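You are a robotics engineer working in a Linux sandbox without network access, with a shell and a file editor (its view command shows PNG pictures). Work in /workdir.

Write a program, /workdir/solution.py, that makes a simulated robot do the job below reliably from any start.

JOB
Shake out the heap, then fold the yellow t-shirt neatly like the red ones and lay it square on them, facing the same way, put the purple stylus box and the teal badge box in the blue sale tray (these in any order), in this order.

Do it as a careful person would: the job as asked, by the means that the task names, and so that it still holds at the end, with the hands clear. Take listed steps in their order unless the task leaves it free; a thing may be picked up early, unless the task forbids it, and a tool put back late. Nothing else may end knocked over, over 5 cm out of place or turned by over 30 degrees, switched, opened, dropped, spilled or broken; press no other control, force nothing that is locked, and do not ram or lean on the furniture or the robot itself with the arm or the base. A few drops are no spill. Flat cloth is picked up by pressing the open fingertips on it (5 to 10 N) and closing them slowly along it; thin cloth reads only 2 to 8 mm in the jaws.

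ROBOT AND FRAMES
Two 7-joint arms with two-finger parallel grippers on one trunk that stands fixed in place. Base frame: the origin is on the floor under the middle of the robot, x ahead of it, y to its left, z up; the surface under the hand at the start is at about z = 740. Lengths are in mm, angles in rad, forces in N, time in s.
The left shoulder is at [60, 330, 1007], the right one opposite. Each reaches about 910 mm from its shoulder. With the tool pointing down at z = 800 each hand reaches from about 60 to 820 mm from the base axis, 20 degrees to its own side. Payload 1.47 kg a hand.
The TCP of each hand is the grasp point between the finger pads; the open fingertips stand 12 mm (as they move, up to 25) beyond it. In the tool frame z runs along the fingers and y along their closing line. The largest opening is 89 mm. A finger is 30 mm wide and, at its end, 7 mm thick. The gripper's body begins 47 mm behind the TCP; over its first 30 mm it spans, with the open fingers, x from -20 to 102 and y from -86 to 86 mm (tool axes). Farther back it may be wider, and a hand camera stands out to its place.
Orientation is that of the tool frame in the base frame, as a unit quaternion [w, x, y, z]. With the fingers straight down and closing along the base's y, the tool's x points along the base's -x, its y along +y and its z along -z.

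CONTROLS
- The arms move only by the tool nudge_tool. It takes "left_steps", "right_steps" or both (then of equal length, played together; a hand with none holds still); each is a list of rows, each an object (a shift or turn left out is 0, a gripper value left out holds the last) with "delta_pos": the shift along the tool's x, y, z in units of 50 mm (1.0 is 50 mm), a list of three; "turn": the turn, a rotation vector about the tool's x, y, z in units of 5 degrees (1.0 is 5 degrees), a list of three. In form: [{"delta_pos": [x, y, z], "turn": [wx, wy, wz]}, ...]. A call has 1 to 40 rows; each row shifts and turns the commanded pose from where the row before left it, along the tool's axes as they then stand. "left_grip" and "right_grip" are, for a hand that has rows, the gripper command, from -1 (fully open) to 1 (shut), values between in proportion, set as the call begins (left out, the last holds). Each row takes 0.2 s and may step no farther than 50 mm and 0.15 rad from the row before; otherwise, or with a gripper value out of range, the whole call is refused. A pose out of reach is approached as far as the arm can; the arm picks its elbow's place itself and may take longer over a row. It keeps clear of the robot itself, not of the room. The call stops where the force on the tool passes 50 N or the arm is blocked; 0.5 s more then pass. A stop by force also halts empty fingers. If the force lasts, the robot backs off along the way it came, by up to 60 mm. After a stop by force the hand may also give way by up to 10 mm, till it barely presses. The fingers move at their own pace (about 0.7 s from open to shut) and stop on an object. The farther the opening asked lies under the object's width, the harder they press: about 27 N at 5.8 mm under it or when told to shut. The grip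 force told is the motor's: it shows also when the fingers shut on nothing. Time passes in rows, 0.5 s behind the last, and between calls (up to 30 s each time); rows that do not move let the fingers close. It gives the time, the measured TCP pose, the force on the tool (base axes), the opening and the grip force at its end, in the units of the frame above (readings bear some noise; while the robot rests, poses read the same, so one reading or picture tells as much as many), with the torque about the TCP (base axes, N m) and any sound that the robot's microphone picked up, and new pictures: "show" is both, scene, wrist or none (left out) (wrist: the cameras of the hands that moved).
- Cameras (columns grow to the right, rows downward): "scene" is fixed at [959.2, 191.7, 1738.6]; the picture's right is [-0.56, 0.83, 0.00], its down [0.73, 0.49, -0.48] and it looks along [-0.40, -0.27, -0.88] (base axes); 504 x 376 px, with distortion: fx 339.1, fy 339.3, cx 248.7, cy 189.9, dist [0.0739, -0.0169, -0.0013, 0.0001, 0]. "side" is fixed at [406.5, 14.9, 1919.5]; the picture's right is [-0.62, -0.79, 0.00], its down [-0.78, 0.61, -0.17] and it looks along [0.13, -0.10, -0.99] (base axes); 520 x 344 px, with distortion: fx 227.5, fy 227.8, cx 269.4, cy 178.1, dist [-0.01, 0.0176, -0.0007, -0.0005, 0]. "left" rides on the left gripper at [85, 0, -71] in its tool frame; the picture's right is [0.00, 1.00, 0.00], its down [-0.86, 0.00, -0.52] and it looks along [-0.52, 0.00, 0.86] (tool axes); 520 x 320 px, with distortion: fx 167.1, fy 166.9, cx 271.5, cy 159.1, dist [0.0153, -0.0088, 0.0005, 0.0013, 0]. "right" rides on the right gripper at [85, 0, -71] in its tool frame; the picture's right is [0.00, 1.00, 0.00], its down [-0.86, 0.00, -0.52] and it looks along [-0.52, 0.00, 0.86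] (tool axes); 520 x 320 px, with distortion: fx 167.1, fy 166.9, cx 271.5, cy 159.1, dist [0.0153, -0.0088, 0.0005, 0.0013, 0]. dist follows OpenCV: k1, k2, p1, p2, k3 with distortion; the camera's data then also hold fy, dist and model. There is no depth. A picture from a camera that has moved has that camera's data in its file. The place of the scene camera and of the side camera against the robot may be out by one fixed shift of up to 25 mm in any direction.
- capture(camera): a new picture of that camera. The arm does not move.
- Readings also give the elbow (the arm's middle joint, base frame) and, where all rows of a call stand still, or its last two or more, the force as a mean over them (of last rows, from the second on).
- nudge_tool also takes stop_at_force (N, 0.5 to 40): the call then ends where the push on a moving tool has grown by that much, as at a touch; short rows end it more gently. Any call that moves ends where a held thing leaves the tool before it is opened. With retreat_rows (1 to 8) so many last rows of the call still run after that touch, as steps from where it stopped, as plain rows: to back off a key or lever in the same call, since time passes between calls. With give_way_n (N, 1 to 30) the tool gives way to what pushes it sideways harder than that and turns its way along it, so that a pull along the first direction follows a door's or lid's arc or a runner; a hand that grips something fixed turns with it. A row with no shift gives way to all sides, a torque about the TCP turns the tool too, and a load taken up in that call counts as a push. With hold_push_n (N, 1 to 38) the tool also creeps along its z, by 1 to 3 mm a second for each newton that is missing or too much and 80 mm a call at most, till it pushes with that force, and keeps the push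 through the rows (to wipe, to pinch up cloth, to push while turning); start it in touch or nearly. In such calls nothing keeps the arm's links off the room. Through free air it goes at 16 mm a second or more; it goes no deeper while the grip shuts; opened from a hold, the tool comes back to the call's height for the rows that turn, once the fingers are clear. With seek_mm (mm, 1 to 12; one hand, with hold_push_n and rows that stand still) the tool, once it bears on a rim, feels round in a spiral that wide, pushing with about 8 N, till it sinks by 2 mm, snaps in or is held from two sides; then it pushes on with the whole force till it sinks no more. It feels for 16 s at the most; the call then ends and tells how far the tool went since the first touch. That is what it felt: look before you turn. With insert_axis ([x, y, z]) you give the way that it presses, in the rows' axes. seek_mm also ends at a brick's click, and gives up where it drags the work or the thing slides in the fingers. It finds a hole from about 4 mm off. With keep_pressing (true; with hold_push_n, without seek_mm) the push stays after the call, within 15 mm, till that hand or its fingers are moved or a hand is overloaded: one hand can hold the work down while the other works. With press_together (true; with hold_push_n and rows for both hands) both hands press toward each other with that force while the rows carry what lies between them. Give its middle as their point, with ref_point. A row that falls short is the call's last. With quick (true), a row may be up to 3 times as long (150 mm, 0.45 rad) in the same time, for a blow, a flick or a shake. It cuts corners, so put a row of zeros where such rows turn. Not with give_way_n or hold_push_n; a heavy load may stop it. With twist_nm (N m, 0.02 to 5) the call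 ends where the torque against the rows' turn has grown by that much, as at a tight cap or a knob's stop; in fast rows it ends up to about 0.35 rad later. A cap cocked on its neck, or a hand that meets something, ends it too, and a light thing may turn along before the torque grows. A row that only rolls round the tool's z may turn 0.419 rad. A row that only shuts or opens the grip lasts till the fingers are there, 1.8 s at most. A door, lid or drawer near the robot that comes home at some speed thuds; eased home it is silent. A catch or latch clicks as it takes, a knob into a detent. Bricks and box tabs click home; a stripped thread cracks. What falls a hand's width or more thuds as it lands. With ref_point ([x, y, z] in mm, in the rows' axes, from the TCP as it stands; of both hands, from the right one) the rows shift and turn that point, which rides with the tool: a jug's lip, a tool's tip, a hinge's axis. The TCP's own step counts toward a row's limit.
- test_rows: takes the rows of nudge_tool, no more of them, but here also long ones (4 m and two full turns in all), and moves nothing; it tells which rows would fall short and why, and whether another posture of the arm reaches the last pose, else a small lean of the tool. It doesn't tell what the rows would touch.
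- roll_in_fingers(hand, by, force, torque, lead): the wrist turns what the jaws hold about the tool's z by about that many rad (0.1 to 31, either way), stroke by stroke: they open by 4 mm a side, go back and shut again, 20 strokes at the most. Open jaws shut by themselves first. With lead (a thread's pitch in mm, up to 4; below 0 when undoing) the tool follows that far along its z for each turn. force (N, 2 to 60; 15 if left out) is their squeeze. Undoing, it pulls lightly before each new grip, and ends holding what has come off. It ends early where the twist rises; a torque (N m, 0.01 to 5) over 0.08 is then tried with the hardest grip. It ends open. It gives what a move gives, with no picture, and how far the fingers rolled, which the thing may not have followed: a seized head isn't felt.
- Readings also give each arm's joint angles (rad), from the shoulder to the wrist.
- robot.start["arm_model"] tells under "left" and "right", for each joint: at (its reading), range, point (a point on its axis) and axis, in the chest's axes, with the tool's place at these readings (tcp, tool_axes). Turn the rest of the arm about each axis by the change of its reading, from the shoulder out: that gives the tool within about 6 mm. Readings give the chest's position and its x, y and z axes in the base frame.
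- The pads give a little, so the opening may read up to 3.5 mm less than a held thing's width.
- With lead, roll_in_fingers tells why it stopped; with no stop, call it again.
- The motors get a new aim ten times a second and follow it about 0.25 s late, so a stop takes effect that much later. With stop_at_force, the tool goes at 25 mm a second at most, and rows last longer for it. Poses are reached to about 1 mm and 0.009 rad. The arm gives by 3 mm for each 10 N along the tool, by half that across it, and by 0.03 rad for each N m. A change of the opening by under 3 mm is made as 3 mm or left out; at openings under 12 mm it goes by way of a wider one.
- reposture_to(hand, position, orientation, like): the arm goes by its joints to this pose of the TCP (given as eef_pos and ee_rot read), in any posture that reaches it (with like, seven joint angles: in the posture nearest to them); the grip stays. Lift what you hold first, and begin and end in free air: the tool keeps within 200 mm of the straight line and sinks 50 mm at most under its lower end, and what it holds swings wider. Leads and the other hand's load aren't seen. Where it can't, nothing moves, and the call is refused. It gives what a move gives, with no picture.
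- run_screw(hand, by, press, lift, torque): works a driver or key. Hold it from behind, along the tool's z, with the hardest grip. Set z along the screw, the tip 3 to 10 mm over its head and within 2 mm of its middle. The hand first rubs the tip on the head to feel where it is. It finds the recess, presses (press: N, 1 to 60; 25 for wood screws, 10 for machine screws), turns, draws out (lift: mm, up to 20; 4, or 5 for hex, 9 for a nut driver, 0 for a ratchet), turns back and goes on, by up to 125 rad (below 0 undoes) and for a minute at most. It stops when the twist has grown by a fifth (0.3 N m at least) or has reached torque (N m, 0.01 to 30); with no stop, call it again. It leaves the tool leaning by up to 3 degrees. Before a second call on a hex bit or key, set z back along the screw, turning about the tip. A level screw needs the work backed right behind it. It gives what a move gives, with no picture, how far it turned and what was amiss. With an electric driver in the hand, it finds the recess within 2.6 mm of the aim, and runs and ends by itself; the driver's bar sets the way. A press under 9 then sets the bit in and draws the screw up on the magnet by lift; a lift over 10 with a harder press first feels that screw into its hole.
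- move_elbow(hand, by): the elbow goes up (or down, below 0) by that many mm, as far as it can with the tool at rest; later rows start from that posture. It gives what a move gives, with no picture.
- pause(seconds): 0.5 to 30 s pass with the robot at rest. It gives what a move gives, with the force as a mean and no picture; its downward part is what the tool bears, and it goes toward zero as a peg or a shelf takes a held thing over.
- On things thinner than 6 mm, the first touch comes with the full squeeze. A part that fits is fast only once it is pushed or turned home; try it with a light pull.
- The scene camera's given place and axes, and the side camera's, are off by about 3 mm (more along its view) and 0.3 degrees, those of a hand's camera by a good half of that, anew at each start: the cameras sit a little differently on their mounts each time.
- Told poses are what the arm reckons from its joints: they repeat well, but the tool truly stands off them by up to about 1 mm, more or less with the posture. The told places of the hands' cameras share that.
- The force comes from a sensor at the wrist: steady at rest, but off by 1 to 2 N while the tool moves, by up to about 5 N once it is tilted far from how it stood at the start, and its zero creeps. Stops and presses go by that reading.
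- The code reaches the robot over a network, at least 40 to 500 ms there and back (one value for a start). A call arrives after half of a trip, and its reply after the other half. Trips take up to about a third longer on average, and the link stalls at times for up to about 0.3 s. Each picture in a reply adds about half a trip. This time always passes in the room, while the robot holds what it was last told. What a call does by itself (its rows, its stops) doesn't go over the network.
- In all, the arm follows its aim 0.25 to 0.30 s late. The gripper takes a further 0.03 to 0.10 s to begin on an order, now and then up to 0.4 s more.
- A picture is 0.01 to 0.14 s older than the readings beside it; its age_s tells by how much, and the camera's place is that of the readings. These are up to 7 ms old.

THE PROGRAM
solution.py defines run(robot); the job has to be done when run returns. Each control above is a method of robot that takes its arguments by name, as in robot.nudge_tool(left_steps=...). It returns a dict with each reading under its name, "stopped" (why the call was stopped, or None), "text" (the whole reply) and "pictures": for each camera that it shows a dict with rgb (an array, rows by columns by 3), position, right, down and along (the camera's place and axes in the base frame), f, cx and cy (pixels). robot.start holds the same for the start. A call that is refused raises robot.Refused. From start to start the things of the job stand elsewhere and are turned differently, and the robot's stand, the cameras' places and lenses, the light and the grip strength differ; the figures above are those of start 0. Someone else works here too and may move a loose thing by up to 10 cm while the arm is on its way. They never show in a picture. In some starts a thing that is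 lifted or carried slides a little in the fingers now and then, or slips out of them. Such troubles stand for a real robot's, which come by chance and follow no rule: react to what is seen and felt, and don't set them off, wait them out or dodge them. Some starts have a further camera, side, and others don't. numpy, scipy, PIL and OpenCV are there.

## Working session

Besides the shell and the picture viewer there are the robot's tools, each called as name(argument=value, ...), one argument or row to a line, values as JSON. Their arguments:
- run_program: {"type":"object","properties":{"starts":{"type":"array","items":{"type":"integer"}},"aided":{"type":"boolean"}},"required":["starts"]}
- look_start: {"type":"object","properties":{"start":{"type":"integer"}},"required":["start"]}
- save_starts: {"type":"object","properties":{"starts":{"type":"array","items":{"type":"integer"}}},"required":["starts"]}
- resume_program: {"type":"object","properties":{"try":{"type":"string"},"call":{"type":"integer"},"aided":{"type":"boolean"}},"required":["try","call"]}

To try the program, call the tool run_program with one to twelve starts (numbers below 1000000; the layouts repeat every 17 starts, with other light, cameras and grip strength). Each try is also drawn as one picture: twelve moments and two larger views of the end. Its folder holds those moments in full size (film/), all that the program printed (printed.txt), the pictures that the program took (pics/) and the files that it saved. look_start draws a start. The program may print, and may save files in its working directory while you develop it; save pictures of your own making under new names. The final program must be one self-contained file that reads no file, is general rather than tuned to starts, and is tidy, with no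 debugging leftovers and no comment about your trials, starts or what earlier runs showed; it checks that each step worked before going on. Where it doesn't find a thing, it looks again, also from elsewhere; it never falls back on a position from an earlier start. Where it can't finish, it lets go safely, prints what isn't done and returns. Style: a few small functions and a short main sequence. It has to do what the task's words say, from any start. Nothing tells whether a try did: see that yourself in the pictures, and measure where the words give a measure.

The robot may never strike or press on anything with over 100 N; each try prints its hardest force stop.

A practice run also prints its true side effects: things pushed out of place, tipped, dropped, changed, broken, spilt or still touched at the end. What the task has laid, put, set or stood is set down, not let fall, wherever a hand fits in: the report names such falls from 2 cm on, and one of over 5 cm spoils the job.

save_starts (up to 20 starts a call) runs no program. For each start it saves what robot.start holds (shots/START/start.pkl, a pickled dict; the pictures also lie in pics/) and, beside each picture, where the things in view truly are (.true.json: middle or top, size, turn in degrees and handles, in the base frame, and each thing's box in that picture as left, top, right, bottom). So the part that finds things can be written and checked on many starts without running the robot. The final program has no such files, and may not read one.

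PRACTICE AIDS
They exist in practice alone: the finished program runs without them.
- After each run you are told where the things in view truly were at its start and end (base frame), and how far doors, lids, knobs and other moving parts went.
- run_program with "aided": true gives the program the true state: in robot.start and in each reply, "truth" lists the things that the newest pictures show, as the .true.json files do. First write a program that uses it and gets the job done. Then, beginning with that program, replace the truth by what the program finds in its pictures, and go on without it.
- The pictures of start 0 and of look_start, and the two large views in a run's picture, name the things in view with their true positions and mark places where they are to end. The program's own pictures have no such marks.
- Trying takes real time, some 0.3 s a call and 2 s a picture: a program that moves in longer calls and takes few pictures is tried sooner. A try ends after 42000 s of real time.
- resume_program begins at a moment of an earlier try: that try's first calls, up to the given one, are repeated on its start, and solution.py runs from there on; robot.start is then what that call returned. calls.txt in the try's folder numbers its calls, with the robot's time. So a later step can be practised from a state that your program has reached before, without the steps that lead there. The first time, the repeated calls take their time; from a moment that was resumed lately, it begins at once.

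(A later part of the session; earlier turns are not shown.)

```bash
cd /workdir; cat src/a_head.py src/b_arms.py src/c_see.py
```

```text
"""Shakes out a t-shirt, folds it, lays it on the pile of red ones and puts two boxes in the sale tray.

Lengths are in mm and angles in degrees, in the base frame. A hand's pose is (x, y, z, heading, tilt):
the place of its shut fingertips, the direction in which its camera stands out (the jaws close across
it), and how far the fingers swing toward that direction.
"""
import contextlib
import itertools

import cv2
import numpy as np
from scipy import ndimage, optimize
from scipy.spatial.transform import Rotation

HANDS = ("left", "right")
SIDE = {"left": 1, "right": -1}
SHOULDER = {hand: np.array([60.0, 330.0 * SIDE[hand], 1007.0]) for hand in HANDS}
TABLE = 740.0
JAWS = 89.0
FINGERTIP = 25.0
WRIST_RANGE = 158.0
PILE_HEIGHT = 41.0
TRAY_RIM = 37.0
MOST_MOVES = 24
FOLDED_WIDTH, FOLDED_LENGTH = 208.0, 230.0


class Trouble(Exception):
    """A step that could not be done."""


# ---------------------------------------------------------------- plane geometry

def unit(v):
    return v / np.linalg.norm(v, axis=-1, keepdims=True)


def bearing(v):
    return np.degrees(np.arctan2(v[1], v[0]))


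def toward(angle):
    return np.array([np.cos(np.radians(angle)), np.sin(np.radians(angle))])


def wrap(angle, period=360.0):
    return (angle + period / 2) % period - period / 2


def across(v):
    return np.array([-v[1], v[0]])


def distance(a, b):
    return np.linalg.norm(np.subtract(a, b), axis=-1)


# ---------------------------------------------------------------- arms

def pose(point, height, heading, tilt=0.0):
    return np.array([point[0], point[1], TABLE + height, heading, tilt])


def raised(at, rise):
    return at + [0, 0, rise, 0, 0]


def outward(hand, point):
    """The heading at which the wrist is in the middle of its range."""
    return bearing((point[..., :2] - SHOULDER[hand][:2]).T)


def overreach(hand, tips, fingers):
    """How far the wrist would be beyond its easy reach."""
    wrist = tips - 272 * fingers - SHOULDER[hand]
    along = (wrist * fingers).sum(-1)
    aside = np.sqrt(np.maximum((wrist ** 2).sum(-1) - along ** 2, 0))
    return np.hypot(along, aside - 76) - 618


def frames(hand, poses):
    """TCP places and rotations of poses; the tool turns no farther than the wrist can, and leans outward as far as its reach needs."""
    tips, out = poses[:, :3], outward(hand, poses)
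    headings = np.clip(poses[:, 3], out - WRIST_RANGE, out + WRIST_RANGE)
    upright = Rotation.from_euler("ZXY", np.c_[headings, np.full(len(poses), 180), poses[:, 4]], degrees=True)
    axis = unit(np.cross(tips - SHOULDER[hand], [0, 0, 1]))
    fingers = upright.apply([0, 0, 1])
    lean = np.zeros(len(poses))
    for _ in range(40):
        leaning = Rotation.from_rotvec(axis * lean[:, None]).apply(fingers)
        excess = np.maximum(overreach(hand, tips, leaning) - 22 * lean, 0)
        if excess.max() < 0.5:
            break
        lean = np.minimum(lean + excess / 400, 1.4)
    rotations = Rotation.from_rotvec(axis * lean[:, None]) * upright
    return tips - FINGERTIP * rotations.apply([0, 0, 1]), rotations


class Arms:
    """Moves the hands through poses and keeps the last readings."""

    def __init__(self, robot):
        self.robot, self.reply = robot, robot.start
        self.pose, self.aim = {}, {}
        for hand in HANDS:
            self.unwind(hand)

    def unwind(self, hand):
        """Brings an arm, by its joints, to a posture with every joint near the middle of its range."""
        self.pose[hand] = pose([450, SHOULDER[hand][1]], 285, 0)
        self.reply = self.robot.reposture_to(hand=hand, position=[450, SHOULDER[hand][1], TABLE + 285 + FINGERTIP],
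                                             orientation=[0, 1, 0, 0], like=[0, -0.3, 0, 2.11, 0, 1.33, 0])
        self.aim[hand] = self.measured(hand)

    def twisted(self, hand):
        joints = self.reply[hand + "_joint angles"]
        return max(abs(joints[2]), abs(joints[4])) > 1.4 or joints[5] < 0

    def measured(self, hand):
        return np.array(self.reply[hand + "_eef_pos"], float), Rotation.from_quat(np.roll(self.reply[hand + "_ee_rot"], -1))

    def tip(self, hand):
        place, rotation = self.measured(hand)
        return place + rotation.apply([0, 0, FINGERTIP])

    def width(self, hand):
        return self.reply[hand + "_width"]

    def force(self, hand):
        return np.array(self.reply[hand + "_wrist_force"])

    def shifted(self, hand, dx=0.0, dy=0.0, dz=0.0):
        return self.pose[hand] + [dx, dy, dz, 0, 0]

    def timed(self, paths, speeds):
        """Cuts paths of equally many poses into rows of 0.2 s that are played together."""
        paths = {hand: np.atleast_2d(path) for hand, path in paths.items()}
        share = np.linspace(0, 1, 17)
        rows = {hand: [] for hand in paths}
        for k, speed in enumerate(np.broadcast_to(speeds, max(map(len, paths.values())))):
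            ends = {hand: (path[k - 1] if k else self.pose[hand], path[k]) for hand, path in paths.items()}
            cost = np.full(len(share) - 1, 1e-6)
            for hand, (a, b) in ends.items():
                places, rotations = frames(hand, a + share[:, None] * (b - a))
                turns = (rotations[:-1].inv() * rotations[1:]).magnitude()
                cost = np.max([cost, distance(places[1:], places[:-1]) / (0.2 * speed), turns / min(0.36, speed / 800 + 0.08)], 0)
            spent = np.r_[0, np.cumsum(cost)]
            marks = np.interp(np.linspace(0, spent[-1], int(spent[-1] + 0.97) + 1 + (spent[-1] < 0.03))[1:], spent, share)
            for hand, (a, b) in ends.items():
                rows[hand].extend(a + marks[:, None] * (b - a))
        return {hand: np.array(poses) for hand, poses in rows.items()}

    def steps(self, rows):
        """Poses as the robot's rows: shifts and turns in the tool's own axes."""
        call = {}
        for hand, poses in rows.items():
            places, rotations = frames(hand, poses)
            before = Rotation.concatenate([self.aim[hand][1], rotations])[:-1].inv()
            shifts = before.apply(np.diff(np.vstack([self.aim[hand][0], places]), axis=0)) / 50
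            turns = (before * rotations).as_rotvec(degrees=True) / 5
            call[hand + "_steps"] = [{"delta_pos": s.round(6).tolist(), "turn": t.round(6).tolist()} for s, t in zip(shifts, turns)]
        return call

    def play(self, rows, opening, options):
        """One call of the robot. Tells whether the hands got to their last poses."""
        call = self.steps(rows)
        quick = any(np.linalg.norm(row["delta_pos"]) > 0.998 or np.linalg.norm(row["turn"]) > 1.71 for steps in call.values() for row in steps)
        if opening is not None:
            call.update({hand + "_grip": 1 - 2 * opening / JAWS for hand in rows})
        self.reply = self.robot.nudge_tool(quick=quick, **call, **options)
        arrived = True
        for hand, poses in rows.items():
            places, rotations = frames(hand, poses[-1:])
            if not self.reply["stopped"] and distance(places[0], self.measured(hand)[0]) < 15:
                self.pose[hand], self.aim[hand] = poses[-1], (places[0], rotations[0])
            else:
                passed = np.vstack([self.pose[hand], poses])
                nearest = passed[distance(passed[:, :3], self.tip(hand)).argmin()]
                self.pose[hand], self.aim[hand] = np.r_[self.tip(hand), nearest[3:]], self.measured(hand)
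                arrived = False
        return arrived

    def attempt(self, paths, speed=500, opening=None, **options):
        """Takes each hand through its poses, at one speed (mm/s) or one for each leg. Tells whether it got there."""
        rows = self.timed(paths, speed)
        return all(self.play({hand: poses[first:first + 40] for hand, poses in rows.items()}, opening, options)
                   for first in range(0, max(map(len, rows.values())), 40))

    def move(self, paths, speed=500, opening=None, **options):
        if not self.attempt(paths, speed, opening, **options):
            raise Trouble("an arm was held up: " + (self.reply["stopped"] or "it fell short"))

# ---------------------------------------------------------------- pictures

def project(picture, points):
    """The pixels at which a camera sees points; those behind it or far aside land outside the picture."""
    rays = points - np.asarray(picture["position"])
    depth = np.maximum(rays @ np.asarray(picture["along"]), 1e-3)
    x, y = rays @ np.asarray(picture["right"]) / depth, rays @ np.asarray(picture["down"]) / depth
    k1, k2, p1, p2, k3 = picture.get("dist", [0] * 5)
    r2 = np.minimum(x * x + y * y, 4)
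    gain = 1 + r2 * (k1 + r2 * (k2 + r2 * k3))
    u = picture["f"] * (x * gain + 2 * p1 * x * y + p2 * (r2 + 2 * x * x)) + picture["cx"]
    v = picture.get("fy", picture["f"]) * (y * gain + p1 * (r2 + 2 * y * y) + 2 * p2 * x * y) + picture["cy"]
    return np.where((r2 < 4)[..., None], np.stack([u, v], -1), -99).astype(np.float32)


def hand_mask(picture, opening):
    """The pixels of a hand camera that its own gripper covers."""
    mask = np.zeros(picture["rgb"].shape[:2], np.uint8)
    camera = dict(picture, position=[85, 0, -71], right=[0, 1, 0], down=[-0.856, 0, -0.517], along=[-0.517, 0, 0.856])
    inner, end = opening / 2 - 3, FINGERTIP + 3 - 13 * (opening / JAWS) ** 2.6
    for side in (-1, 1):
        for section in ([(inner, end), (inner + 14, end), (inner, -22), (inner + 27, -22)],
                        [(inner, -18), (inner + 30, -18), (10, -47), (inner + 45, -47)]):
            corners = np.array([[x, side * y, z] for x in (-18, 18) for y, z in section])
            cv2.fillConvexPoly(mask, cv2.convexHull(project(camera, corners).astype(np.int32)), 1)
    mask[int(picture["cy"] + 0.68 * picture["f"]):] = 1
    return mask


class Plan:
    """A square patch of a level plane as a picture: rows run along x and columns along y."""

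    def __init__(self, middle, size, height, step=2.0):
        self.origin, self.step = np.asarray(middle, float)[:2] - size / 2, step
        ticks = np.arange(0, size, step)
        self.x, self.y = np.meshgrid(self.origin[0] + ticks, self.origin[1] + ticks, indexing="ij")
        self.points = np.dstack([self.x, self.y, np.full_like(self.x, TABLE + height)])

    def view(self, picture):
        """The picture as seen from straight above, and which of it the camera saw."""
        pixels = project(picture, self.points)
        return (cv2.remap(picture["rgb"], pixels, None, cv2.INTER_LINEAR, borderMode=cv2.BORDER_REPLICATE),
                ndimage.binary_erosion(cv2.remap(1 - picture["covered"], pixels, None, cv2.INTER_NEAREST)))

    def cells(self, points):
        return (np.asarray(points) - self.origin) / self.step

    def sample(self, image, points):
        return ndimage.map_coordinates(image, np.moveaxis(self.cells(points), -1, 0), order=1, mode="nearest")

    def outline(self, mask):
        contours = cv2.findContours(mask.astype(np.uint8), cv2.RETR_EXTERNAL, cv2.CHAIN_APPROX_NONE)[0]
        return max(contours, key=cv2.contourArea)[:, 0, ::-1] * self.step + self.origin


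def developed(picture, opening):
    """A hand camera's picture in which the grey table top has 1 in each colour, with the pixels that the gripper covers."""
    rgb, covered = picture["rgb"].astype(np.float32) + 1, hand_mask(picture, opening)
    r, g, b = np.moveaxis(rgb, -1, 0)
    grey = (r > 70) & (np.abs(b / r - 0.9) < 0.15) & (np.abs(g / r - 0.95) < 0.1) & (covered == 0)
    return dict(picture, rgb=rgb / (np.median(rgb[grey], 0) if grey.any() else 150), covered=covered)


def photograph(arms, poses):
    """Lifts the hands, takes them to poses, open, and gives the pictures of their cameras.

    Arms that are held up go one by one, and an arm that has wound itself up is unwound.
    """
    lifted = {hand: raised(arms.pose[hand], max(0, min(at[2], TABLE + 200) - arms.pose[hand][2])) for hand, at in poses.items()}
    if not arms.attempt({hand: [lifted[hand], at, at] for hand, at in poses.items()}, 600, JAWS, show="wrist"):
        for hand in sorted(poses, key=lambda hand: arms.pose[hand][0]):
            if not arms.attempt({hand: poses[hand]}, 250):
                arms.unwind(hand)
        arms.move(poses, 250, JAWS, show="wrist")
    pictures = [developed(arms.reply["pictures"][hand], arms.width(hand)) for hand in poses]
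    for hand in filter(arms.twisted, poses):
        arms.unwind(hand)
    return pictures


def look_down(arms, hand, point, height):
    """A picture of what lies around a point. Near the robot the camera looks back, as else the elbow would swing out into the room."""
    tilt = np.clip((point[0] - 323) / 10, 0, 25)
    camera = max(point[0], 323) - (height - 40) * np.tan(np.radians(tilt - 15))
    ahead, up = 85 * toward(tilt) + 96 * toward(tilt + 90)
    return photograph(arms, {hand: pose([camera - ahead, point[1]], height - up, 0, tilt)})[0]


def largest(mask, reach=1):
    """The biggest patch of a mask, taking as one what lies within reach cells."""
    labels = ndimage.label(ndimage.binary_dilation(mask, iterations=reach))[0]
    return mask & (labels == np.bincount(labels[mask], minlength=1).argmax())


class Sight:
    """The yellow shirt as it lies: its mask, print and outline, where it runs out of view, and how far each point of the table is outside it."""

    def __init__(self, pictures, middle, size, height):
        self.plan = plan = Plan(middle, size, height)
        self.views = [plan.view(picture) for picture in pictures]
        seen = np.array([seen for _, seen in self.views])
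        r, g, b = np.moveaxis([rgb for rgb, _ in self.views], -1, 0)

        def agreed(masks):
            return np.where(seen, masks, True).all(0) & seen.any(0)

        core = largest(ndimage.binary_opening(agreed((b < 0.44 * r) & (g > 0.62 * r)), iterations=2), 4)
        if core.sum() * plan.step ** 2 < 5000:
            raise Trouble("the yellow shirt is not in sight")
        hull = cv2.fillConvexPoly(np.zeros(core.shape, np.uint8), cv2.convexHull(np.argwhere(core)[:, ::-1]), 1) > 0
        tinted = agreed(b < 0.78 * r) & hull
        self.ink = ndimage.binary_opening(tinted & agreed((b > 0.45 * r) & (r < 1) | (g < 0.6 * r)), iterations=3)
        cloth = agreed((b < 0.52 * r) & (g > 0.56 * r)) & ndimage.binary_dilation(hull, iterations=3)
        printed = tinted & ndimage.binary_dilation(self.ink, iterations=6)
        self.mask = largest(ndimage.binary_fill_holes(ndimage.binary_closing(cloth | printed, iterations=2)), 4)
        self.outline = plan.outline(self.mask)
        self.hidden = plan.points[ndimage.binary_dilation(self.mask, iterations=2) & ~seen.any(0)][:, :2]
        self.middle = plan.points[self.mask][:, :2].mean(0)
        self.outside = plan.step * (ndimage.distance_transform_edt(~self.mask) - ndimage.distance_transform_edt(self.mask) + np.where(self.mask, 0.5, -0.5))

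    def gap(self, points):
        return self.plan.sample(self.outside, points)

    def bluntness(self, radius):
        """For each point of the outline, how much of a disc around it is cloth."""
        disc = cv2.getStructuringElement(cv2.MORPH_ELLIPSE, (2 * round(radius / self.plan.step) + 1,) * 2).astype(np.float32)
        return self.plan.sample(cv2.filter2D(self.mask.astype(np.float32), -1, disc / disc.sum()), self.outline)

    def corners(self):
        share = self.bluntness(36)
        return self.outline[(share < 0.39) & (share == ndimage.minimum_filter1d(share, 25, mode="wrap"))]

    def tip(self, scores):
        """The point of the outline with the best score in mm; a sharp one has the advantage, as it is likelier a true corner."""
        return self.outline[(scores - 130 * self.bluntness(22)).argmax()]

    def nearest(self, point):
        return self.tip(-distance(self.outline, point))

    def farthest(self, point):
        return self.tip(distance(self.outline, point))

    def inward(self, point, radius):
        """The direction from a point of the outline into the cloth."""
        near = self.mask & (distance(self.plan.points[..., :2], point) < radius)
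        return unit(self.plan.points[near][:, :2].mean(0) - point)
```

```bash
cd /workdir; cat src/c_shape.py src/c_things.py src/d_grip.py
```

```text
# ---------------------------------------------------------------- the shirt's shape

# The cut of one half of the shirt, as (across, up from the hem).
HEM, ARMPIT, CUFF_LOW, CUFF_TOP, NECK, NAPE = np.array([(174, 0), (172, 287), (226, 264), (272, 362), (52, 467), (0, 453)], float)
CUT = np.array([HEM, ARMPIT, CUFF_LOW, CUFF_TOP, NECK, NAPE] + [p * [-1, 1] for p in (NECK, CUFF_TOP, CUFF_LOW, ARMPIT, HEM)])
PRINT = np.array([0.0, 317.0])


def border(polygon, step=8.0):
    """Evenly spaced points along a polygon, and the outward direction at each."""
    points, normals = [], []
    for a, b in zip(polygon, np.roll(polygon, -1, 0)):
        count = max(1, round(distance(a, b) / step))
        points.extend(a + (np.arange(count)[:, None] + 0.5) / count * (b - a))
        normals.extend([-across(unit(b - a))] * count)
    return np.array(points), np.array(normals)


EDGE, NORMALS = border(CUT)


class Frame:
    """A place of the cut on the table: where the middle of its hem is, and the bearing from there to its collar."""

    def __init__(self, sight, origin, angle):
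        self.sight, self.origin, self.angle = sight, origin, angle

    @property
    def axes(self):
        return np.array([toward(self.angle + 90), toward(self.angle)])

    def at(self, points):
        return self.origin + np.asarray(points) @ self.axes

    def local(self, points):
        return (np.asarray(points) - self.origin) @ self.axes.T

    def extreme(self, direction, around, radius):
        """Of the outline near a point of the cut, the point that lies farthest in a direction; all in the cut's frame."""
        outline = self.local(self.sight.outline)
        gaps = distance(outline, around)
        near = outline[gaps < max(radius, gaps.min() + 5)]
        return near[(near @ direction).argmax()]

    def flank(self, side, low, high):
        """How far from the middle line the outline runs on one side, between two levels of the cut."""
        u, v = (self.local(self.sight.outline) * [side, 1]).T
        return np.median(u[(u > 0) & (v > low) & (v < high)])

    def matches(self, points, normals):
        """For points of an edge, how well the outline follows it there, from 0 to 1."""
        inner, on, outer = (self.sight.gap(self.at(points + offset * normals)) for offset in (-6, 0, 6))
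        return np.exp(-(on / 11) ** 2) * np.clip((outer - inner) / 12, 0, 1) ** 2

    def ink(self):
        return self.local(self.sight.plan.points[self.sight.ink][:, :2])

    def shows_print(self):
        return (distance(self.ink(), PRINT) < 85).sum() > 400

    def face_up(self):
        """Whether the print shows in its place, and not merely on a part that is folded over."""
        return self.shows_print() and self.sight.gap(self.at([PRINT + [0, 60]]))[0] < 0

    def cuff(self, side):
        """The outermost point of a sleeve, as (out from the middle line, up from the hem)."""
        return self.extreme([side, 0], [230 * side, 330], 110) * [side, 1]

    def hem_corner(self, side):
        return self.extreme([side, -1], HEM * side, 35)

    def hem_is_out(self):
        """Whether the hem has its full length, so that no corner is tucked under."""
        return distance(self.hem_corner(-1), self.hem_corner(1)) > 320


def find_hem(sight):
    """The frame of the straightest edge that has the hem's length, a square corner at each end and the body behind it, if there is one."""
    best, found = 0.55, None
    for a, b in itertools.permutations(sight.corners(), 2):
        half = distance(a, b) / 2
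        if -32 < half - HEM[0] < 10:
            frame, edge = Frame(sight, (a + b) / 2, bearing(b - a) + 90), np.linspace([-0.85 * half, 0], [0.85 * half, 0], 30)
            beside, within = (np.array([[(side * u, v) for v in range(20, 140, 15)] for side in (-1, 1)]) for u in (half + 28, half - 55))
            bulge = np.clip(-np.median(sight.gap(frame.at(edge))), -6, 16)
            score = (frame.matches(edge - [0, bulge], np.array([0, -1])).mean() * (sight.gap(frame.at(within)) < 0).mean(1).min()
                     * (sight.gap(frame.at(beside)) > 0).mean())
            u, v = frame.ink().T
            if score > best and ((v < 180) | (np.abs(u) > 130) & (v < 260)).sum() < 300:
                best, found = score, frame
    return found


def fit_shirt(guess, part=slice(None)):
    """Shifts a frame till the cut, or a part of its edge, follows the outline best."""
    def placed(change):
        return Frame(guess.sight, guess.origin + change[:2], guess.angle + change[2])

    best = optimize.minimize(lambda change: -placed(change).matches(EDGE[part], NORMALS[part]).mean(), np.zeros(3), method="Nelder-Mead",
                             options=dict(initial_simplex=np.vstack([np.zeros(3), np.diag([8, 8, 2])]), xatol=0.2, fatol=0.001))
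    return placed(best.x)


def lies_flat(shirt):
    """Whether the outline follows the cut along both sides of the body and round the collar, and hem and sleeves are out."""
    matches = shirt.matches(EDGE, NORMALS)
    u, v = EDGE.T
    parts = (u > 160) & (v < 250), (u < -160) & (v < 250), (np.abs(u) < 110) & (v > 400)
    return all(matches[part].mean() > 0.45 for part in parts) and shirt.hem_is_out() and min(shirt.cuff(-1)[0], shirt.cuff(1)[0]) > 198


# ---------------------------------------------------------------- pile, tray and boxes

def red(r, g, b):
    return (g < 0.52 * r) & (b < 0.5 * r) & (b > 0.62 * g)


def blue(r, g, b):
    return (r < 0.72 * b) & (g < 0.82 * b) & (r < g)


def purple(r, g, b):
    return (g < 0.8 * b) & (g < 0.9 * r) & (r < 1.08 * b) & (b > 0.3)


def teal(r, g, b):
    return (r < 0.8 * g) & (np.abs(b - g) < 0.13 * g) & (g > 0.35)


BOXES = {"purple stylus box": (purple, 60, 40, 24), "teal badge box": (teal, 70, 40, 28)}


class Block:
    """The rectangle along which most of an outline runs; its axis is the side that points most nearly ahead."""

    def __init__(self, outline):
        self.middle, _, angle = cv2.minAreaRect(outline.astype(np.float32))
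        self.angle = wrap(angle, 90)
        for _ in range(3):
            points = self.local(outline)
            reach = np.abs(points).max(0)
            edges, slopes = [], []
            for k, sign in ((0, -1), (0, 1), (1, -1), (1, 1)):
                side = points[(sign * points[:, k] > 0) & (np.abs(points[:, 1 - k]) < 0.7 * reach[1 - k])]
                halves = [np.median(half, 0) for half in np.array_split(side[side[:, 1 - k].argsort()], 2)]
                edges.append(np.median(side[:, k]))
                slopes.append((2 * k - 1) * (halves[1] - halves[0])[k] / (halves[1] - halves[0])[1 - k])
            self.middle = self.at(np.mean(edges[:2]), np.mean(edges[2:]))
            self.angle += np.clip(np.degrees(np.mean(slopes[2:])), -4, 4)
        self.length, self.width = edges[1] - edges[0], edges[3] - edges[2]

    def at(self, ahead, left):
        return self.middle + ahead * toward(self.angle) + left * toward(self.angle + 90)

    def local(self, points):
        return (np.asarray(points) - self.middle) @ np.array([toward(self.angle), toward(self.angle + 90)]).T

    def beyond(self, points):
        """How far points lie outside it."""
        return (np.abs(self.local(points)) - [self.length / 2, self.width / 2]).max(-1)


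def find_block(arms, hand, colour, height, sizes, guesses, name):
    """Looks down on one point after another for a block of a colour; one that is partly hidden gets a second look from over it."""
    for point in [*guesses, *half_of_table(hand)]:
        for _ in range(2):
            picture = look_down(arms, hand, point, 440)
            plan = Plan(picture["position"], 1000, height)
            rgb, seen = plan.view(picture)
            mask = largest(ndimage.binary_opening(colour(*np.moveaxis(rgb, -1, 0)) & seen, iterations=2))
            if mask.sum() * plan.step ** 2 < sizes[0] ** 2 / 3:
                break
            block = Block(plan.outline(mask))
            if seen[ndimage.binary_dilation(mask, iterations=2)].all() and sizes[0] < min(block.length, block.width) <= max(block.length, block.width) < sizes[1]:
                return block
            point = block.middle
    raise Trouble(f"the {name} is not in sight")


def find_box(picture, name):
    """The middle of a box's lid and the bearing of its long side. The lid has a band of colour beside a white label."""
    colour, length, width, height = BOXES[name]
    plan = Plan(picture["position"], 1000, height + 7)
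    rgb, seen = plan.view(picture)
    patch = largest(ndimage.binary_opening(colour(*np.moveaxis(rgb, -1, 0)) & seen), 4)
    if patch.sum() * plan.step ** 2 < 120:
        return None
    plan = Plan(plan.points[patch].mean(0), 170, height + 7, 1.0)
    rgb, seen = plan.view(picture)
    tinted = colour(*np.moveaxis(rgb, -1, 0)).astype(np.float32)
    bright = np.log(np.maximum(rgb[..., 2], 0.3))
    stencil = Plan([0, 0], 101, 0, 1.0)
    best = (0.0,)
    for angle in range(0, 360, 3):
        along, aside = (stencil.points[..., :2] @ toward(angle + turn) for turn in (0, 90))
        out = np.maximum(np.abs(along) - length / 2, np.abs(aside) - width / 2)
        band, label, rim, ring = (np.float32(part / part.sum()) for part in (
            (out < 0) & (aside > 0.08 * width), (out < 0) & (aside < 0.08 * width), (out < 0) & (out > -5), (out > 0) & (out < 6)))
        scores = cv2.matchTemplate(tinted, band - label, cv2.TM_CCORR) + cv2.matchTemplate(bright, (rim + label) / 2 - ring, cv2.TM_CCORR)
        best = max(best, (scores.max(), *np.unravel_index(scores.argmax(), scores.shape), angle))
    if best[0] < 0.4:
        return None
    middle = plan.origin + np.array(best[1:3]) + 50.5
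    return (middle, best[3]) if seen[distance(plan.points[..., :2], middle) < length / 2].all() else None


def half_of_table(hand):
    return [(x, y * SIDE[hand]) for x, y in ((440, 420), (680, 330), (340, 300), (400, 570), (720, 500), (560, 0))]


def find_pile(arms, guesses=()):
    return find_block(arms, "right", red, PILE_HEIGHT, (170, 290), guesses, "pile of red shirts")


def find_tray(arms):
    return find_block(arms, "left", blue, TRAY_RIM, (120, 200), [(650, 400)], "blue tray")


# ---------------------------------------------------------------- handling cloth

def heading_for(hand, point, heading, turn=0.0):
    """The heading, or its opposite, that leaves the wrist most room for a turn to come."""
    best = outward(hand, point) - turn / 2
    return best + wrap(heading - best, 180)


def tilted(point, height, heading, tilt):
    """The pose whose fingertips, tilted about the jaws' line, meet a point with their lower corners."""
    return pose(point + 8 * np.clip(tilt / 15, -1, 1) * toward(heading), height + 13 * abs(np.sin(np.radians(tilt))), heading, tilt)


def pinch_pose(hand, point, heading, height=0.0):
    """Both fingertips level on the cloth; a far point is reached by tilting, and by swinging the jaws as little as need be."""
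    out = outward(hand, point)
    off = wrap(heading - out, 180)
    swings = [heading - off + np.clip(off, -limit, limit) for limit in range(90, -1, -5)]
    choices = [(swung, tilt * np.sign(np.cos(np.radians(swung - out)))) for swung in swings for tilt in range(0, 27, 2)]
    for swung, tilt in choices + [(out, tilt) for tilt in range(28, 45, 2)]:
        at = tilted(point, height, swung, tilt)
        if overreach(hand, at[:3], np.r_[toward(swung) * np.sin(np.radians(tilt)), -np.cos(np.radians(tilt))]) < 0:
            return at
    raise Trouble("the cloth lies out of reach")


def tip_grip(hand, sight, point, turn=0.0):
    """The pose whose jaws straddle a tip of the outline."""
    inward = sight.inward(point, 24)
    return pinch_pose(hand, point + 14 * inward, heading_for(hand, point, bearing(inward), turn), 0.5)


def pinch(arms, grips, opening=44, above=120):
    """Presses the parted fingertips on the cloth and shuts them."""
    arms.move({hand: [raised(at, above), raised(at, 50), raised(at, 8), at] for hand, at in grips.items()}, [550, 400, 220, 60], opening)
    arms.move({hand: [at, raised(at, 12)] for hand, at in grips.items()}, 100, 0)
    check_cloth(arms, grips)


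def check_cloth(arms, hands):
    if any(arms.width(hand) < 0.8 for hand in hands):
        raise Trouble("the cloth is not in the fingers")


def carry(arms, stations, speed):
    """Takes the hands through stations, each a pose for every hand, and checks that they still hold the cloth."""
    arms.move({hand: [station[hand] for station in stations] for hand in stations[0]}, speed)
    check_cloth(arms, stations[0])


def release(arms, hands, ahead=0):
    """Opens the fingers and lifts them, drawing them out ahead so that no edge stays hooked on them."""
    arms.move({hand: [arms.pose[hand]] * 2 + [arms.shifted(hand, ahead, dz=12), arms.shifted(hand, ahead, dz=90)] for hand in hands}, [100, 100, 150, 350], 44)


def sweep_off(arms, sweeps):
    """Lets go of the cloth while each hand moves on by its sweep, so that what was pinched lies down flat."""
    arms.move({hand: [arms.shifted(hand, *18 * unit(sweep)), arms.shifted(hand, *sweep, 4), arms.shifted(hand, *1.15 * sweep, 90)] for hand, sweep in sweeps.items()},
              [45, 100, 350], 36)


def fold_over(arms, grips, direction, ways, opening=44):
    """Carries pinched cloth over in an arc and lays it down. Each hand's way is (length, height at its end, sweep, change of heading and tilt)."""
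    pinch(arms, grips, opening, 60)
    carry(arms, [{hand: grips[hand] + [*share * length * direction, rise + 0.36 * length * abs(np.sin(np.pi * share)) ** 0.8, *share * turn]
                  for hand, (length, rise, _, turn) in ways.items()} for share in np.linspace(0.2, 1, 5)], 220)
    sweep_off(arms, {hand: sweep * direction for hand, (_, _, sweep, _) in ways.items()})


class Line:
    """Two hands that hold the cloth at two points; the line runs from the right one to the left one."""

    def __init__(self, grips):
        self.grips = grips
        left, right = grips["left"][:2], grips["right"][:2]
        self.middle, self.span, self.angle = (left + right) / 2, distance(left, right), 90 + wrap(bearing(left - right) - 90)

    def at(self, x, y, height, angle=90.0):
        return {hand: pose([x, y] + SIDE[hand] * self.span / 2 * toward(angle), height, grip[3] + angle - self.angle) for hand, grip in self.grips.items()}

    def rising(self, x, y, height, angle=90.0):
        """Stations from where it was taken up to a place in the air."""
        start, end = np.r_[self.middle, 130, self.angle], np.array([x, y, height, angle])
        return [self.at(*(start + share * (end - start))) for share in np.linspace(0, 1, 4)]

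    def shaking(self, start, end, y, height):
        return [self.at(x, y, height - 130 * (k % 2)) for k, x in enumerate(np.linspace(start, end, 5))]
```

```bash
cd /workdir; cat src/d_open.py
```

```text
# ---------------------------------------------------------------- shaking out

class Room:
    """The free lane of the table between the pile and the tray: its near end, its middle and the line to fold on.

    On a table that stands far off, the lane begins right at the edge, so that its far end stays within reach.
    """

    def __init__(self, pile, tray):
        self.pile, self.tray = pile, tray
        clear_of_edge = pile.middle[0] - pile.length / 2 - 32
        self.near = np.clip(272, clear_of_edge - 40, clear_of_edge)
        self.lane = (pile.middle[1] + tray.middle[1]) / 2 + 10
        self.line = np.clip(0, pile.middle[1] + 395, tray.middle[1] - 295)

    def aside(self, hand):
        """A pose that leaves the lane to the other hand."""
        return pose([400, np.clip(self.lane + 470 * SIDE[hand], -480, 520)], 330, 0)

    def clear(self, points):
        """Whether the fingers can come down at points without meeting the pile or the tray."""
        return np.minimum(self.pile.beyond(points), self.tray.beyond(points)) > 30


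def lane_pictures(arms, room):
    return photograph(arms, {hand: pose([room.near + 210, room.line + 130 * SIDE[hand]], 385, 0, 18) for hand in HANDS})


def look_at_lane(arms, room, height=4):
    return Sight(lane_pictures(arms, room), [room.near + 300, room.lane], 1000, height)


def find_shirt(arms, room):
    """A sight of the whole shirt. To the pictures of the lane it adds one after another from over the parts that they leave in doubt."""
    pictures = lane_pictures(arms, room)
    places = [[room.near + x, room.lane + y] for x, y in ((490, -400), (500, -560), (560, -150), (560, 150), (250, -400), (250, 250), (100, 0))]
    for place in places:
        with contextlib.suppress(Trouble):
            sight = Sight(pictures, [room.near + 350, room.lane - 100], 1400, 4)
            if len(sight.hidden) < 30 and min(distance(picture["position"][:2], sight.middle) for picture in pictures) < 260:
                return sight
            place = (sight.middle + sight.hidden.mean(0)) / 2 if len(sight.hidden) else sight.middle
        arms.move({"left": room.aside("left")})
        pictures.append(look_down(arms, "right", [place[0], max(place[1], -520)], 480))
    raise Trouble("the yellow shirt is not in sight")


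def loose_end(room, sight):
    """The right hand's grip on the free tip that lies nearest to the lane, or on the shirt's middle if that lies on the pile."""
    if room.pile.beyond(sight.middle) < -30:
        return pinch_pose("right", sight.middle, 0, PILE_HEIGHT + 8)
    return tip_grip("right", sight, sight.tip(500 * room.clear(sight.outline) - distance(sight.outline, [room.near, room.lane])))


def trail(arms, room, sight):
    """The right hand lifts the shirt by one point, shakes it and trails it across the table. Gives the point's new place."""
    start, end = np.array([[room.near + 370, room.lane - 360], [room.near + 240, room.lane + 220]])
    grip = loose_end(room, sight)
    arms.move({"left": room.aside("left")})
    pinch(arms, {"right": grip}, 30, 170)
    heading = np.clip(grip[3], -45, 110)
    top = pose(start + [0, 40], 640, heading)
    low = raised(top, -140)
    poses = [raised(grip, 200), low, top, low, top, low, top, pose(start, 560, heading), pose(start + 0.85 * (end - start), 70, heading), pose(end, 14, heading)]
    carry(arms, [{"right": at} for at in poses], [400, 600] + [720] * 5 + [200, 420, 220])
    release(arms, ["right"])
    return end, False


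def spread(arms, room, sight, points):
    """Lifts the shirt by two tips, pulls it taut, shakes it and lays it toward the robot. Gives the first tip's new place."""
    tips = dict(zip(HANDS, points if points[0][1] > points[1][1] else points[::-1]))
    turn = wrap(90 - bearing(tips["left"] - tips["right"]))
    grips = {hand: tip_grip(hand, sight, tip, turn) for hand, tip in tips.items()}
    pinch(arms, grips, 40)
    line, x, y = Line(grips), room.near + 350, room.lane
    carry(arms, line.rising(x, y, 500), 550)
    line.span = 620
    arms.attempt(line.at(x, y, 500), 25, stop_at_force=2.5)
    taut = distance(arms.tip("left"), arms.tip("right"))
    line.span = taut - 22
    far = min(x + 180, 780)
    stations = line.shaking(x, far, y, 560) + [line.at(far, y, 480)]
    line.span = min(taut - 32, 490)
    carry(arms, stations + [line.at(x + 85, y, 310), line.at(x - 195, y, 50), line.at(x - 270, y, 8)], [700] * 5 + [130, 300, 330, 220])
    release(arms, HANDS)
    return arms.pose["left" if tips["left"] is points[0] else "right"][:2], True


def next_pair(sight, hem, held, by_both):
    """The two tips to spread the shirt by.

    These are the one that hung lowest and the one that was taken last; the shoulders, which lets a tucked hem hang out;
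    or, with nothing to go by, the two that lie farthest apart.
    """
    if hem:
        return [sight.nearest(hem.at([175 * side, 408])) for side in (-1, 1)]
    kept = sight.farthest(sight.middle) if held is None else sight.nearest(1.4 * held - 0.4 * sight.middle)
    return [sight.tip(sight.outline[:, 0]) if by_both else sight.farthest(kept), kept]


def hem_grips(hem, way, turn):
    """Grips just inside the hem's corners; way is the side of the cut that the left hand takes."""
    grips = {}
    for hand in HANDS:
        side = way * SIDE[hand]
        point = hem.at(hem.hem_corner(side) + [-19 * side, 6])
        grips[hand] = pinch_pose(hand, point, heading_for(hand, point, hem.angle + 90, turn), 0)
    return grips


def lay_from_hem(arms, room, grips):
    """Shakes the shirt by its hem and lays it away from the robot."""
    pinch(arms, grips)
    line, x, y = Line(grips), room.near, room.line
    stations = line.rising(x + 200, y, 520)
    line.span = min(line.span + 22, 318)
    stations += line.shaking(x + 170, x - 10, y, 590) + [line.at(x - 15, y, 505), line.at(x + 42, y, 420), line.at(x + 424, y, 40)]
    line.span -= 5
    carry(arms, stations + [line.at(x + 455, y, 10), line.at(x + 455, y, 3)], [550] * 4 + [700] * 5 + [110, 200, 280, 150, 50])
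    release(arms, HANDS, 26)


def turn_hem(arms, room, grips, angle):
    """Lays the hem down fore and aft, so that the hands can take its corners the other way round."""
    pinch(arms, grips)
    line, x, way = Line(grips), 510, np.sign(90 - angle)
    line.span = min(line.span, 314)
    y = np.clip(20 * way, room.lane - 120, room.lane + 120)
    carry(arms, line.rising(x, y - 170 * way, 500, angle) + [line.at(x, y - 190 * way, 200, angle), line.at(x, y - 25 * way, 35, angle), line.at(x, y, 3, angle)],
          [500] * 4 + [350, 280, 100])
    release(arms, HANDS)


def work_from_hem(arms, room, hem, face_down):
    """Lays the shirt out face down by its hem; where the hands would have to cross for that, it only turns it. Tells which it did."""
    way = -1 if face_down else 1
    turn = wrap(90 - 90 * way - hem.angle)
    if abs(turn) < 115:
        lay_from_hem(arms, room, hem_grips(hem, way, turn))
        return "laid"
    angle = 0 if (turn > 0 if abs(turn) < 160 else room.lane < 0) else 180
    turn_hem(arms, room, hem_grips(hem, -way, wrap(turn + 180) + angle - 90), angle)
    return "turned"


def ready_to_fold(shirt, room):
    placed = abs(wrap(shirt.angle - 180)) < 10 and distance(shirt.at(NECK * [0, 1]), [room.near + 15, room.line]) < 50
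    return placed and lies_flat(shirt) and not shirt.shows_print()


def shake_out(arms, room):
    """Works the shirt open till it lies flat on its face with the collar toward the robot.

    What hangs lowest is a corner, so each spread gives a better pair of points for the next, till the hem shows.
    """
    last, moves, failures = (None, False), [], 0
    for _ in range(MOST_MOVES):
        sight = find_shirt(arms, room)
        hem = find_hem(sight)
        if hem and ready_to_fold(fit_shirt(hem), room):
            return fit_shirt(hem)
        pair = next_pair(sight, hem, *last)
        patience = 3 if hem and hem.hem_is_out() else 1
        in_lane = failures < 2 and abs(sight.middle[1] - room.lane) < 260
        try:
            if in_lane and hem and moves[-patience:] != ["laid"] * patience:
                moves.append(work_from_hem(arms, room, hem, moves[-1:] == ["turned"] or not hem.face_up()))
                last = None, False
            elif in_lane and distance(*pair) > 200 and room.clear(pair).all() and moves.count("spread") < 7:
                last = spread(arms, room, sight, pair)
                moves.append("spread")
            else:
                last, moves = trail(arms, room, sight), []
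            failures = 0
        except Trouble:
            failures += 1
            last = last if lay_down(arms, room) else (None, False)
    raise Trouble("the shirt could not be spread out flat")


def lay_down(arms, room):
    """Lets go of the cloth; a hand that has lifted it brings it down in the lane first. Tells whether the cloth stayed where it was."""
    lifted = [hand for hand in HANDS if 0.8 < arms.width(hand) < 20 and arms.pose[hand][2] > TABLE + 90]
    for hand in set(HANDS) - set(lifted):
        arms.attempt({hand: [arms.pose[hand]] * 2 + [arms.shifted(hand, dz=max(0, TABLE + 200 - arms.pose[hand][2]))]}, [100, 100, 300], 60)
        if lifted:
            arms.attempt({hand: room.aside(hand)}, 300)
    if lifted:
        spots = {hand: [room.near + 250, room.lane + 120 * SIDE[hand]] for hand in lifted}
        arms.attempt({hand: [pose(np.add(spot, [120, 0]), arms.pose[hand][2] - TABLE, arms.pose[hand][3]), pose(spot, 40, arms.pose[hand][3])]
                      for hand, spot in spots.items()}, 300)
        arms.attempt({hand: [arms.pose[hand]] * 2 + [arms.shifted(hand, dz=150)] for hand in lifted}, [100, 100, 300], 60)
    return not lifted
```

```bash
cd /workdir; cat src/e_fold.py src/f_boxes.py src/g_main.py
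```

```text
# ---------------------------------------------------------------- folding and stacking

def side_of(hand):
    """The side of the cut that lies toward a hand when the collar is toward the robot."""
    return -SIDE[hand]


def fold_side(arms, shirt, far, crease):
    """Folds one side onto the back along a line of the cut: one hand takes the hem's corner, the other the sleeve."""
    near, side, ahead = HANDS[far == "left"], side_of(far), wrap(shirt.angle - 180)
    level = shirt.extreme([side, -2], HEM * side, 45)[1]
    corner = np.array([shirt.flank(side, level + 25, level + 70) - 6, level + 22])
    u, v = shirt.cuff(side)
    sleeve = np.array([min(u - 16, 222), np.clip(v, 330, 362)])
    grips = {far: pinch_pose(far, shirt.at(corner * [side, 1]), ahead), near: tilted(shirt.at(sleeve * [side, 1]), 0.5, ahead + 45 * SIDE[far], 26)}
    ways = {far: (2 * (corner[0] - crease) - 26, 9, 36, np.zeros(2)), near: (2 * (sleeve[0] - crease) - 68, 11, 72, np.array([0, -14]))}
    fold_over(arms, grips, -side * shirt.axes[0], ways)


def fold_in_half(arms, sight, strip):
    """Folds the hem end over onto the collar end; the hands come upright on the way."""
    outline, grips, ways = strip.local(sight.outline), {}, {}
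    for hand in HANDS:
        inset, heading = (strip.width / 2 - 30) * SIDE[hand], strip.angle + 90 * SIDE[hand]
        end = np.median(outline[(outline[:, 0] > 0) & (np.abs(outline[:, 1] - inset) < 15), 0])
        grips[hand] = pinch_pose(hand, strip.at(end - 7, inset), heading, 1)
        ways[hand] = strip.length - 10, TABLE + 20 - grips[hand][2], 36, [heading, 0] - grips[hand][3:]
    fold_over(arms, grips, -toward(strip.angle), ways, 50)


def squared(sight, length, leeway, step):
    """The block that the shirt makes, if it has the size that it should and nothing sticks out by more than the leeway."""
    block = Block(sight.outline)
    if abs(block.width - FOLDED_WIDTH) > 24 or abs(block.length - length) > 24 or block.beyond(sight.outline).max() > leeway:
        raise Trouble(f"the shirt is not square after {step}")
    return block


def fold(arms, room, shirt):
    """Folds the shirt that lies on its face: both sides, then in half. Gives the block that it then makes."""
    fold_side(arms, shirt, "right", FOLDED_WIDTH / 2)
    shirt = fit_shirt(Frame(look_at_lane(arms, room), shirt.origin, shirt.angle), EDGE[:, 0] < 60)
    if max(shirt.flank(1, level, level + 60) for level in range(10, 380, 60)) > FOLDED_WIDTH / 2 + 30:
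        raise Trouble("the shirt's side did not fold in")
    fold_side(arms, shirt, "left", np.clip(FOLDED_WIDTH - shirt.flank(1, 250, 420), 94, 114))
    sight = look_at_lane(arms, room, 8)
    fold_in_half(arms, sight, squared(sight, NAPE[1] + 8, 26, "folding its sides"))
    return squared(look_at_lane(arms, room, 12), FOLDED_LENGTH, 30, "folding it in half")


def stack(arms, pack, pile):
    """Lifts the folded shirt by its far edge and rolls it down onto the pile, toward the robot, which turns it face up."""
    inset, edge = pack.width / 2 - 28, pack.length / 2

    def station(block, ahead, height):
        return {hand: tilted(block.at(ahead, inset * SIDE[hand]), height, block.angle - 90, 28 * (hand == "left")) for hand in HANDS}

    pinch(arms, station(pack, edge - 7, 1), 50)
    start, hang = pile.length / 2 + 7, FOLDED_LENGTH
    top = PILE_HEIGHT + hang + 40
    carry(arms, [station(pack, edge - 60, 125), station(pack, edge - 150, hang + 20), station(pack, edge - 150, top)]
          + [station(pile, start, top)] * 3, [220, 250, 250, 300, 300, 300])
    carry(arms, [station(pile, start - hang * back, PILE_HEIGHT + hang * up) for back, up in ((0.0, 1.0), (0.36, 0.70), (0.68, 0.35), (0.86, 0.07))],
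          [120, 170, 170, 130])
    sweep_off(arms, {hand: -34 * toward(pile.angle) for hand in HANDS})


def check_stack(arms, room):
    """Looks whether the shirt is still square and face up, and covers the pile."""
    arms.move({"left": [arms.shifted("left", dz=60), room.aside("left")]})
    pile = room.pile
    sight = Sight([look_down(arms, "right", pile.middle, 440)], pile.middle, 600, PILE_HEIGHT + 22)
    pack = squared(sight, FOLDED_LENGTH, 16, "laying it on the pile")
    rgb, seen = sight.views[0]
    bare = red(*np.moveaxis(rgb, -1, 0)) & seen & ~sight.mask & (pile.beyond(sight.plan.points[..., :2]) < 60)
    askew = np.abs(pile.local(pack.middle)).max() > 20 or abs(pack.angle - pile.angle) > 8 or ndimage.binary_erosion(bare, iterations=5).any()
    if askew or sight.ink.sum() < 400:
        raise Trouble("the shirt does not lie square and face up on the pile")


def put_shirt_away(arms):
    """Shakes out, folds and stacks the shirt; if that does not come out neat, it starts again from the shaking."""
    room = Room(find_pile(arms), find_tray(arms))
    for tries_left in (2, 1, 0):
        shirt = shake_out(arms, room)
        try:
            pack = fold(arms, room, shirt)
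            room = Room(find_pile(arms, [room.pile.middle]), room.tray)
            stack(arms, pack, room.pile)
            return check_stack(arms, room)
        except Trouble:
            lay_down(arms, room)
            if not tries_left:
                raise

# ---------------------------------------------------------------- boxes

def locate_box(arms, name, guesses=()):
    """Looks down on one point after another till the box shows."""
    for point in [*guesses, *half_of_table("left")]:
        found = find_box(look_down(arms, "left", point, 400), name)
        if found is not None:
            return found
    raise Trouble(f"the {name} is not in sight")


def box_grip(name, middle, angle, tray):
    """The heading and span of a grip across the box, or along it where a finger would come too near the tray."""
    _, length, width, _ = BOXES[name]
    fingers = [middle + side * (width / 2 + 25) * toward(angle + 90) + end * 15 * toward(angle) for side in (-1, 1) for end in (-1, 1)]
    heading, span = (angle, width) if tray.beyond(fingers).min() > 8 else (angle + 90, length)
    return heading_for("left", middle, heading), span


def touch_down(arms, hand, at, force=4):
    """Lowers a hand from above a pose till it meets something. Gives the fingertips' height there."""
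    arms.attempt({hand: at}, 25, stop_at_force=force)
    return arms.tip(hand)[2] - TABLE


def pick_box(arms, name, middle, angle, tray):
    """Takes a box from above. Gives the jaws' span on it."""
    heading, span = box_grip(name, middle, angle, tray)
    found = find_box(photograph(arms, {"left": pose(middle, 110, heading)})[0], name)
    if found is None or distance(found[0], middle) > 40:
        raise Trouble(f"the {name} is no longer where it was")
    middle, angle = found
    heading, span = box_grip(name, middle, angle, tray)
    arms.move({"left": [pose(middle, 70, heading), pose(middle, 48, heading)]}, [400, 150], min(span + 28, JAWS))
    if touch_down(arms, "left", pose(middle, 13, heading)) > 17:
        raise Trouble(f"a finger met something beside the {name}")
    arms.move({"left": [arms.pose["left"]] * 3 + [pose(middle, 40, heading), pose(middle, 63, heading)]}, [100, 100, 100, 120, 200], span - 5)
    check_box(arms, name, span)
    return span


def check_box(arms, name, span):
    if abs(arms.width("left") - span) > 4.4 or arms.reply["left_grasp_force"] < 5:
        raise Trouble(f"the {name} is not in the hand")


def place_box(arms, name, span, tray, side):
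    """Sets the box down in one half of the tray, with its long side along the tray's axis."""
    slot = tray.at(0, 33 * side)
    heading = heading_for("left", slot, tray.angle + (90 if span == BOXES[name][1] else 0))
    arms.move({"left": [pose(slot, 63, heading), pose(slot, 56, heading)]}, [200, 60])
    check_box(arms, name, span)
    if touch_down(arms, "left", pose(slot, 12, heading), 3) > 36:
        raise Trouble(f"the {name} met something above the tray's floor")
    arms.move({"left": [arms.pose["left"]] * 2 + [pose(slot, 60, heading), pose(slot, 120, heading)]}, [100, 100, 120, 400], span + 10)


def put_aside(arms, tray):
    """Frees the left hand; a box that it holds is set down on the table beside the tray."""
    heading = arms.pose["left"][3]
    if arms.width("left") > 15 and arms.reply["left_grasp_force"] > 5:
        spot = [450, tray.middle[1] - 220]
        arms.attempt({"left": [pose(arms.pose["left"], 90, heading), pose(spot, 90, heading), pose(spot, 45, heading)]}, 200)
        touch_down(arms, "left", pose(spot, 2, heading), 3)
    arms.attempt({"left": [arms.pose["left"]] * 2 + [pose(arms.pose["left"], 130, heading)]}, [100, 100, 200], min(arms.width("left") + 12, JAWS))


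def sell_box(arms, name, side):
    """Puts a box in the tray and looks whether it is there; if not, it starts again from where the box is now."""
    guesses = []
    for tries_left in range(5, -1, -1):
        tray = find_tray(arms)
        middle, angle = locate_box(arms, name, guesses)
        if tray.beyond(middle) < -25:
            return
        if tries_left:
            try:
                place_box(arms, name, pick_box(arms, name, middle, angle, tray), tray, side)
                guesses = [tray.middle]
            except Trouble:
                put_aside(arms, tray)
    raise Trouble("it did not stay in the hand or in the tray")


# ---------------------------------------------------------------- the job

def clear_hands(arms):
    """Opens and lifts both hands and takes each to its own side."""
    arms.attempt({hand: [arms.pose[hand]] * 2 + [arms.shifted(hand, dz=max(0, TABLE + 250 - arms.pose[hand][2]))] for hand in HANDS}, [100, 100, 300], JAWS)
    for hand in HANDS:
        with contextlib.suppress(arms.robot.Refused):
            arms.unwind(hand)


def run(robot):
    arms = Arms(robot)
    steps = [("shaking out, folding and stacking the yellow t-shirt", put_shirt_away, ())]
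    steps += [(f"putting the {name} in the tray", sell_box, (name, side)) for name, side in zip(BOXES, (-1, 1))]
    for title, step, details in steps:
        try:
            step(arms, *details)
        except (Trouble, robot.Refused) as trouble:
            print(f"Not done: {title} ({trouble})")
            clear_hands(arms)
```

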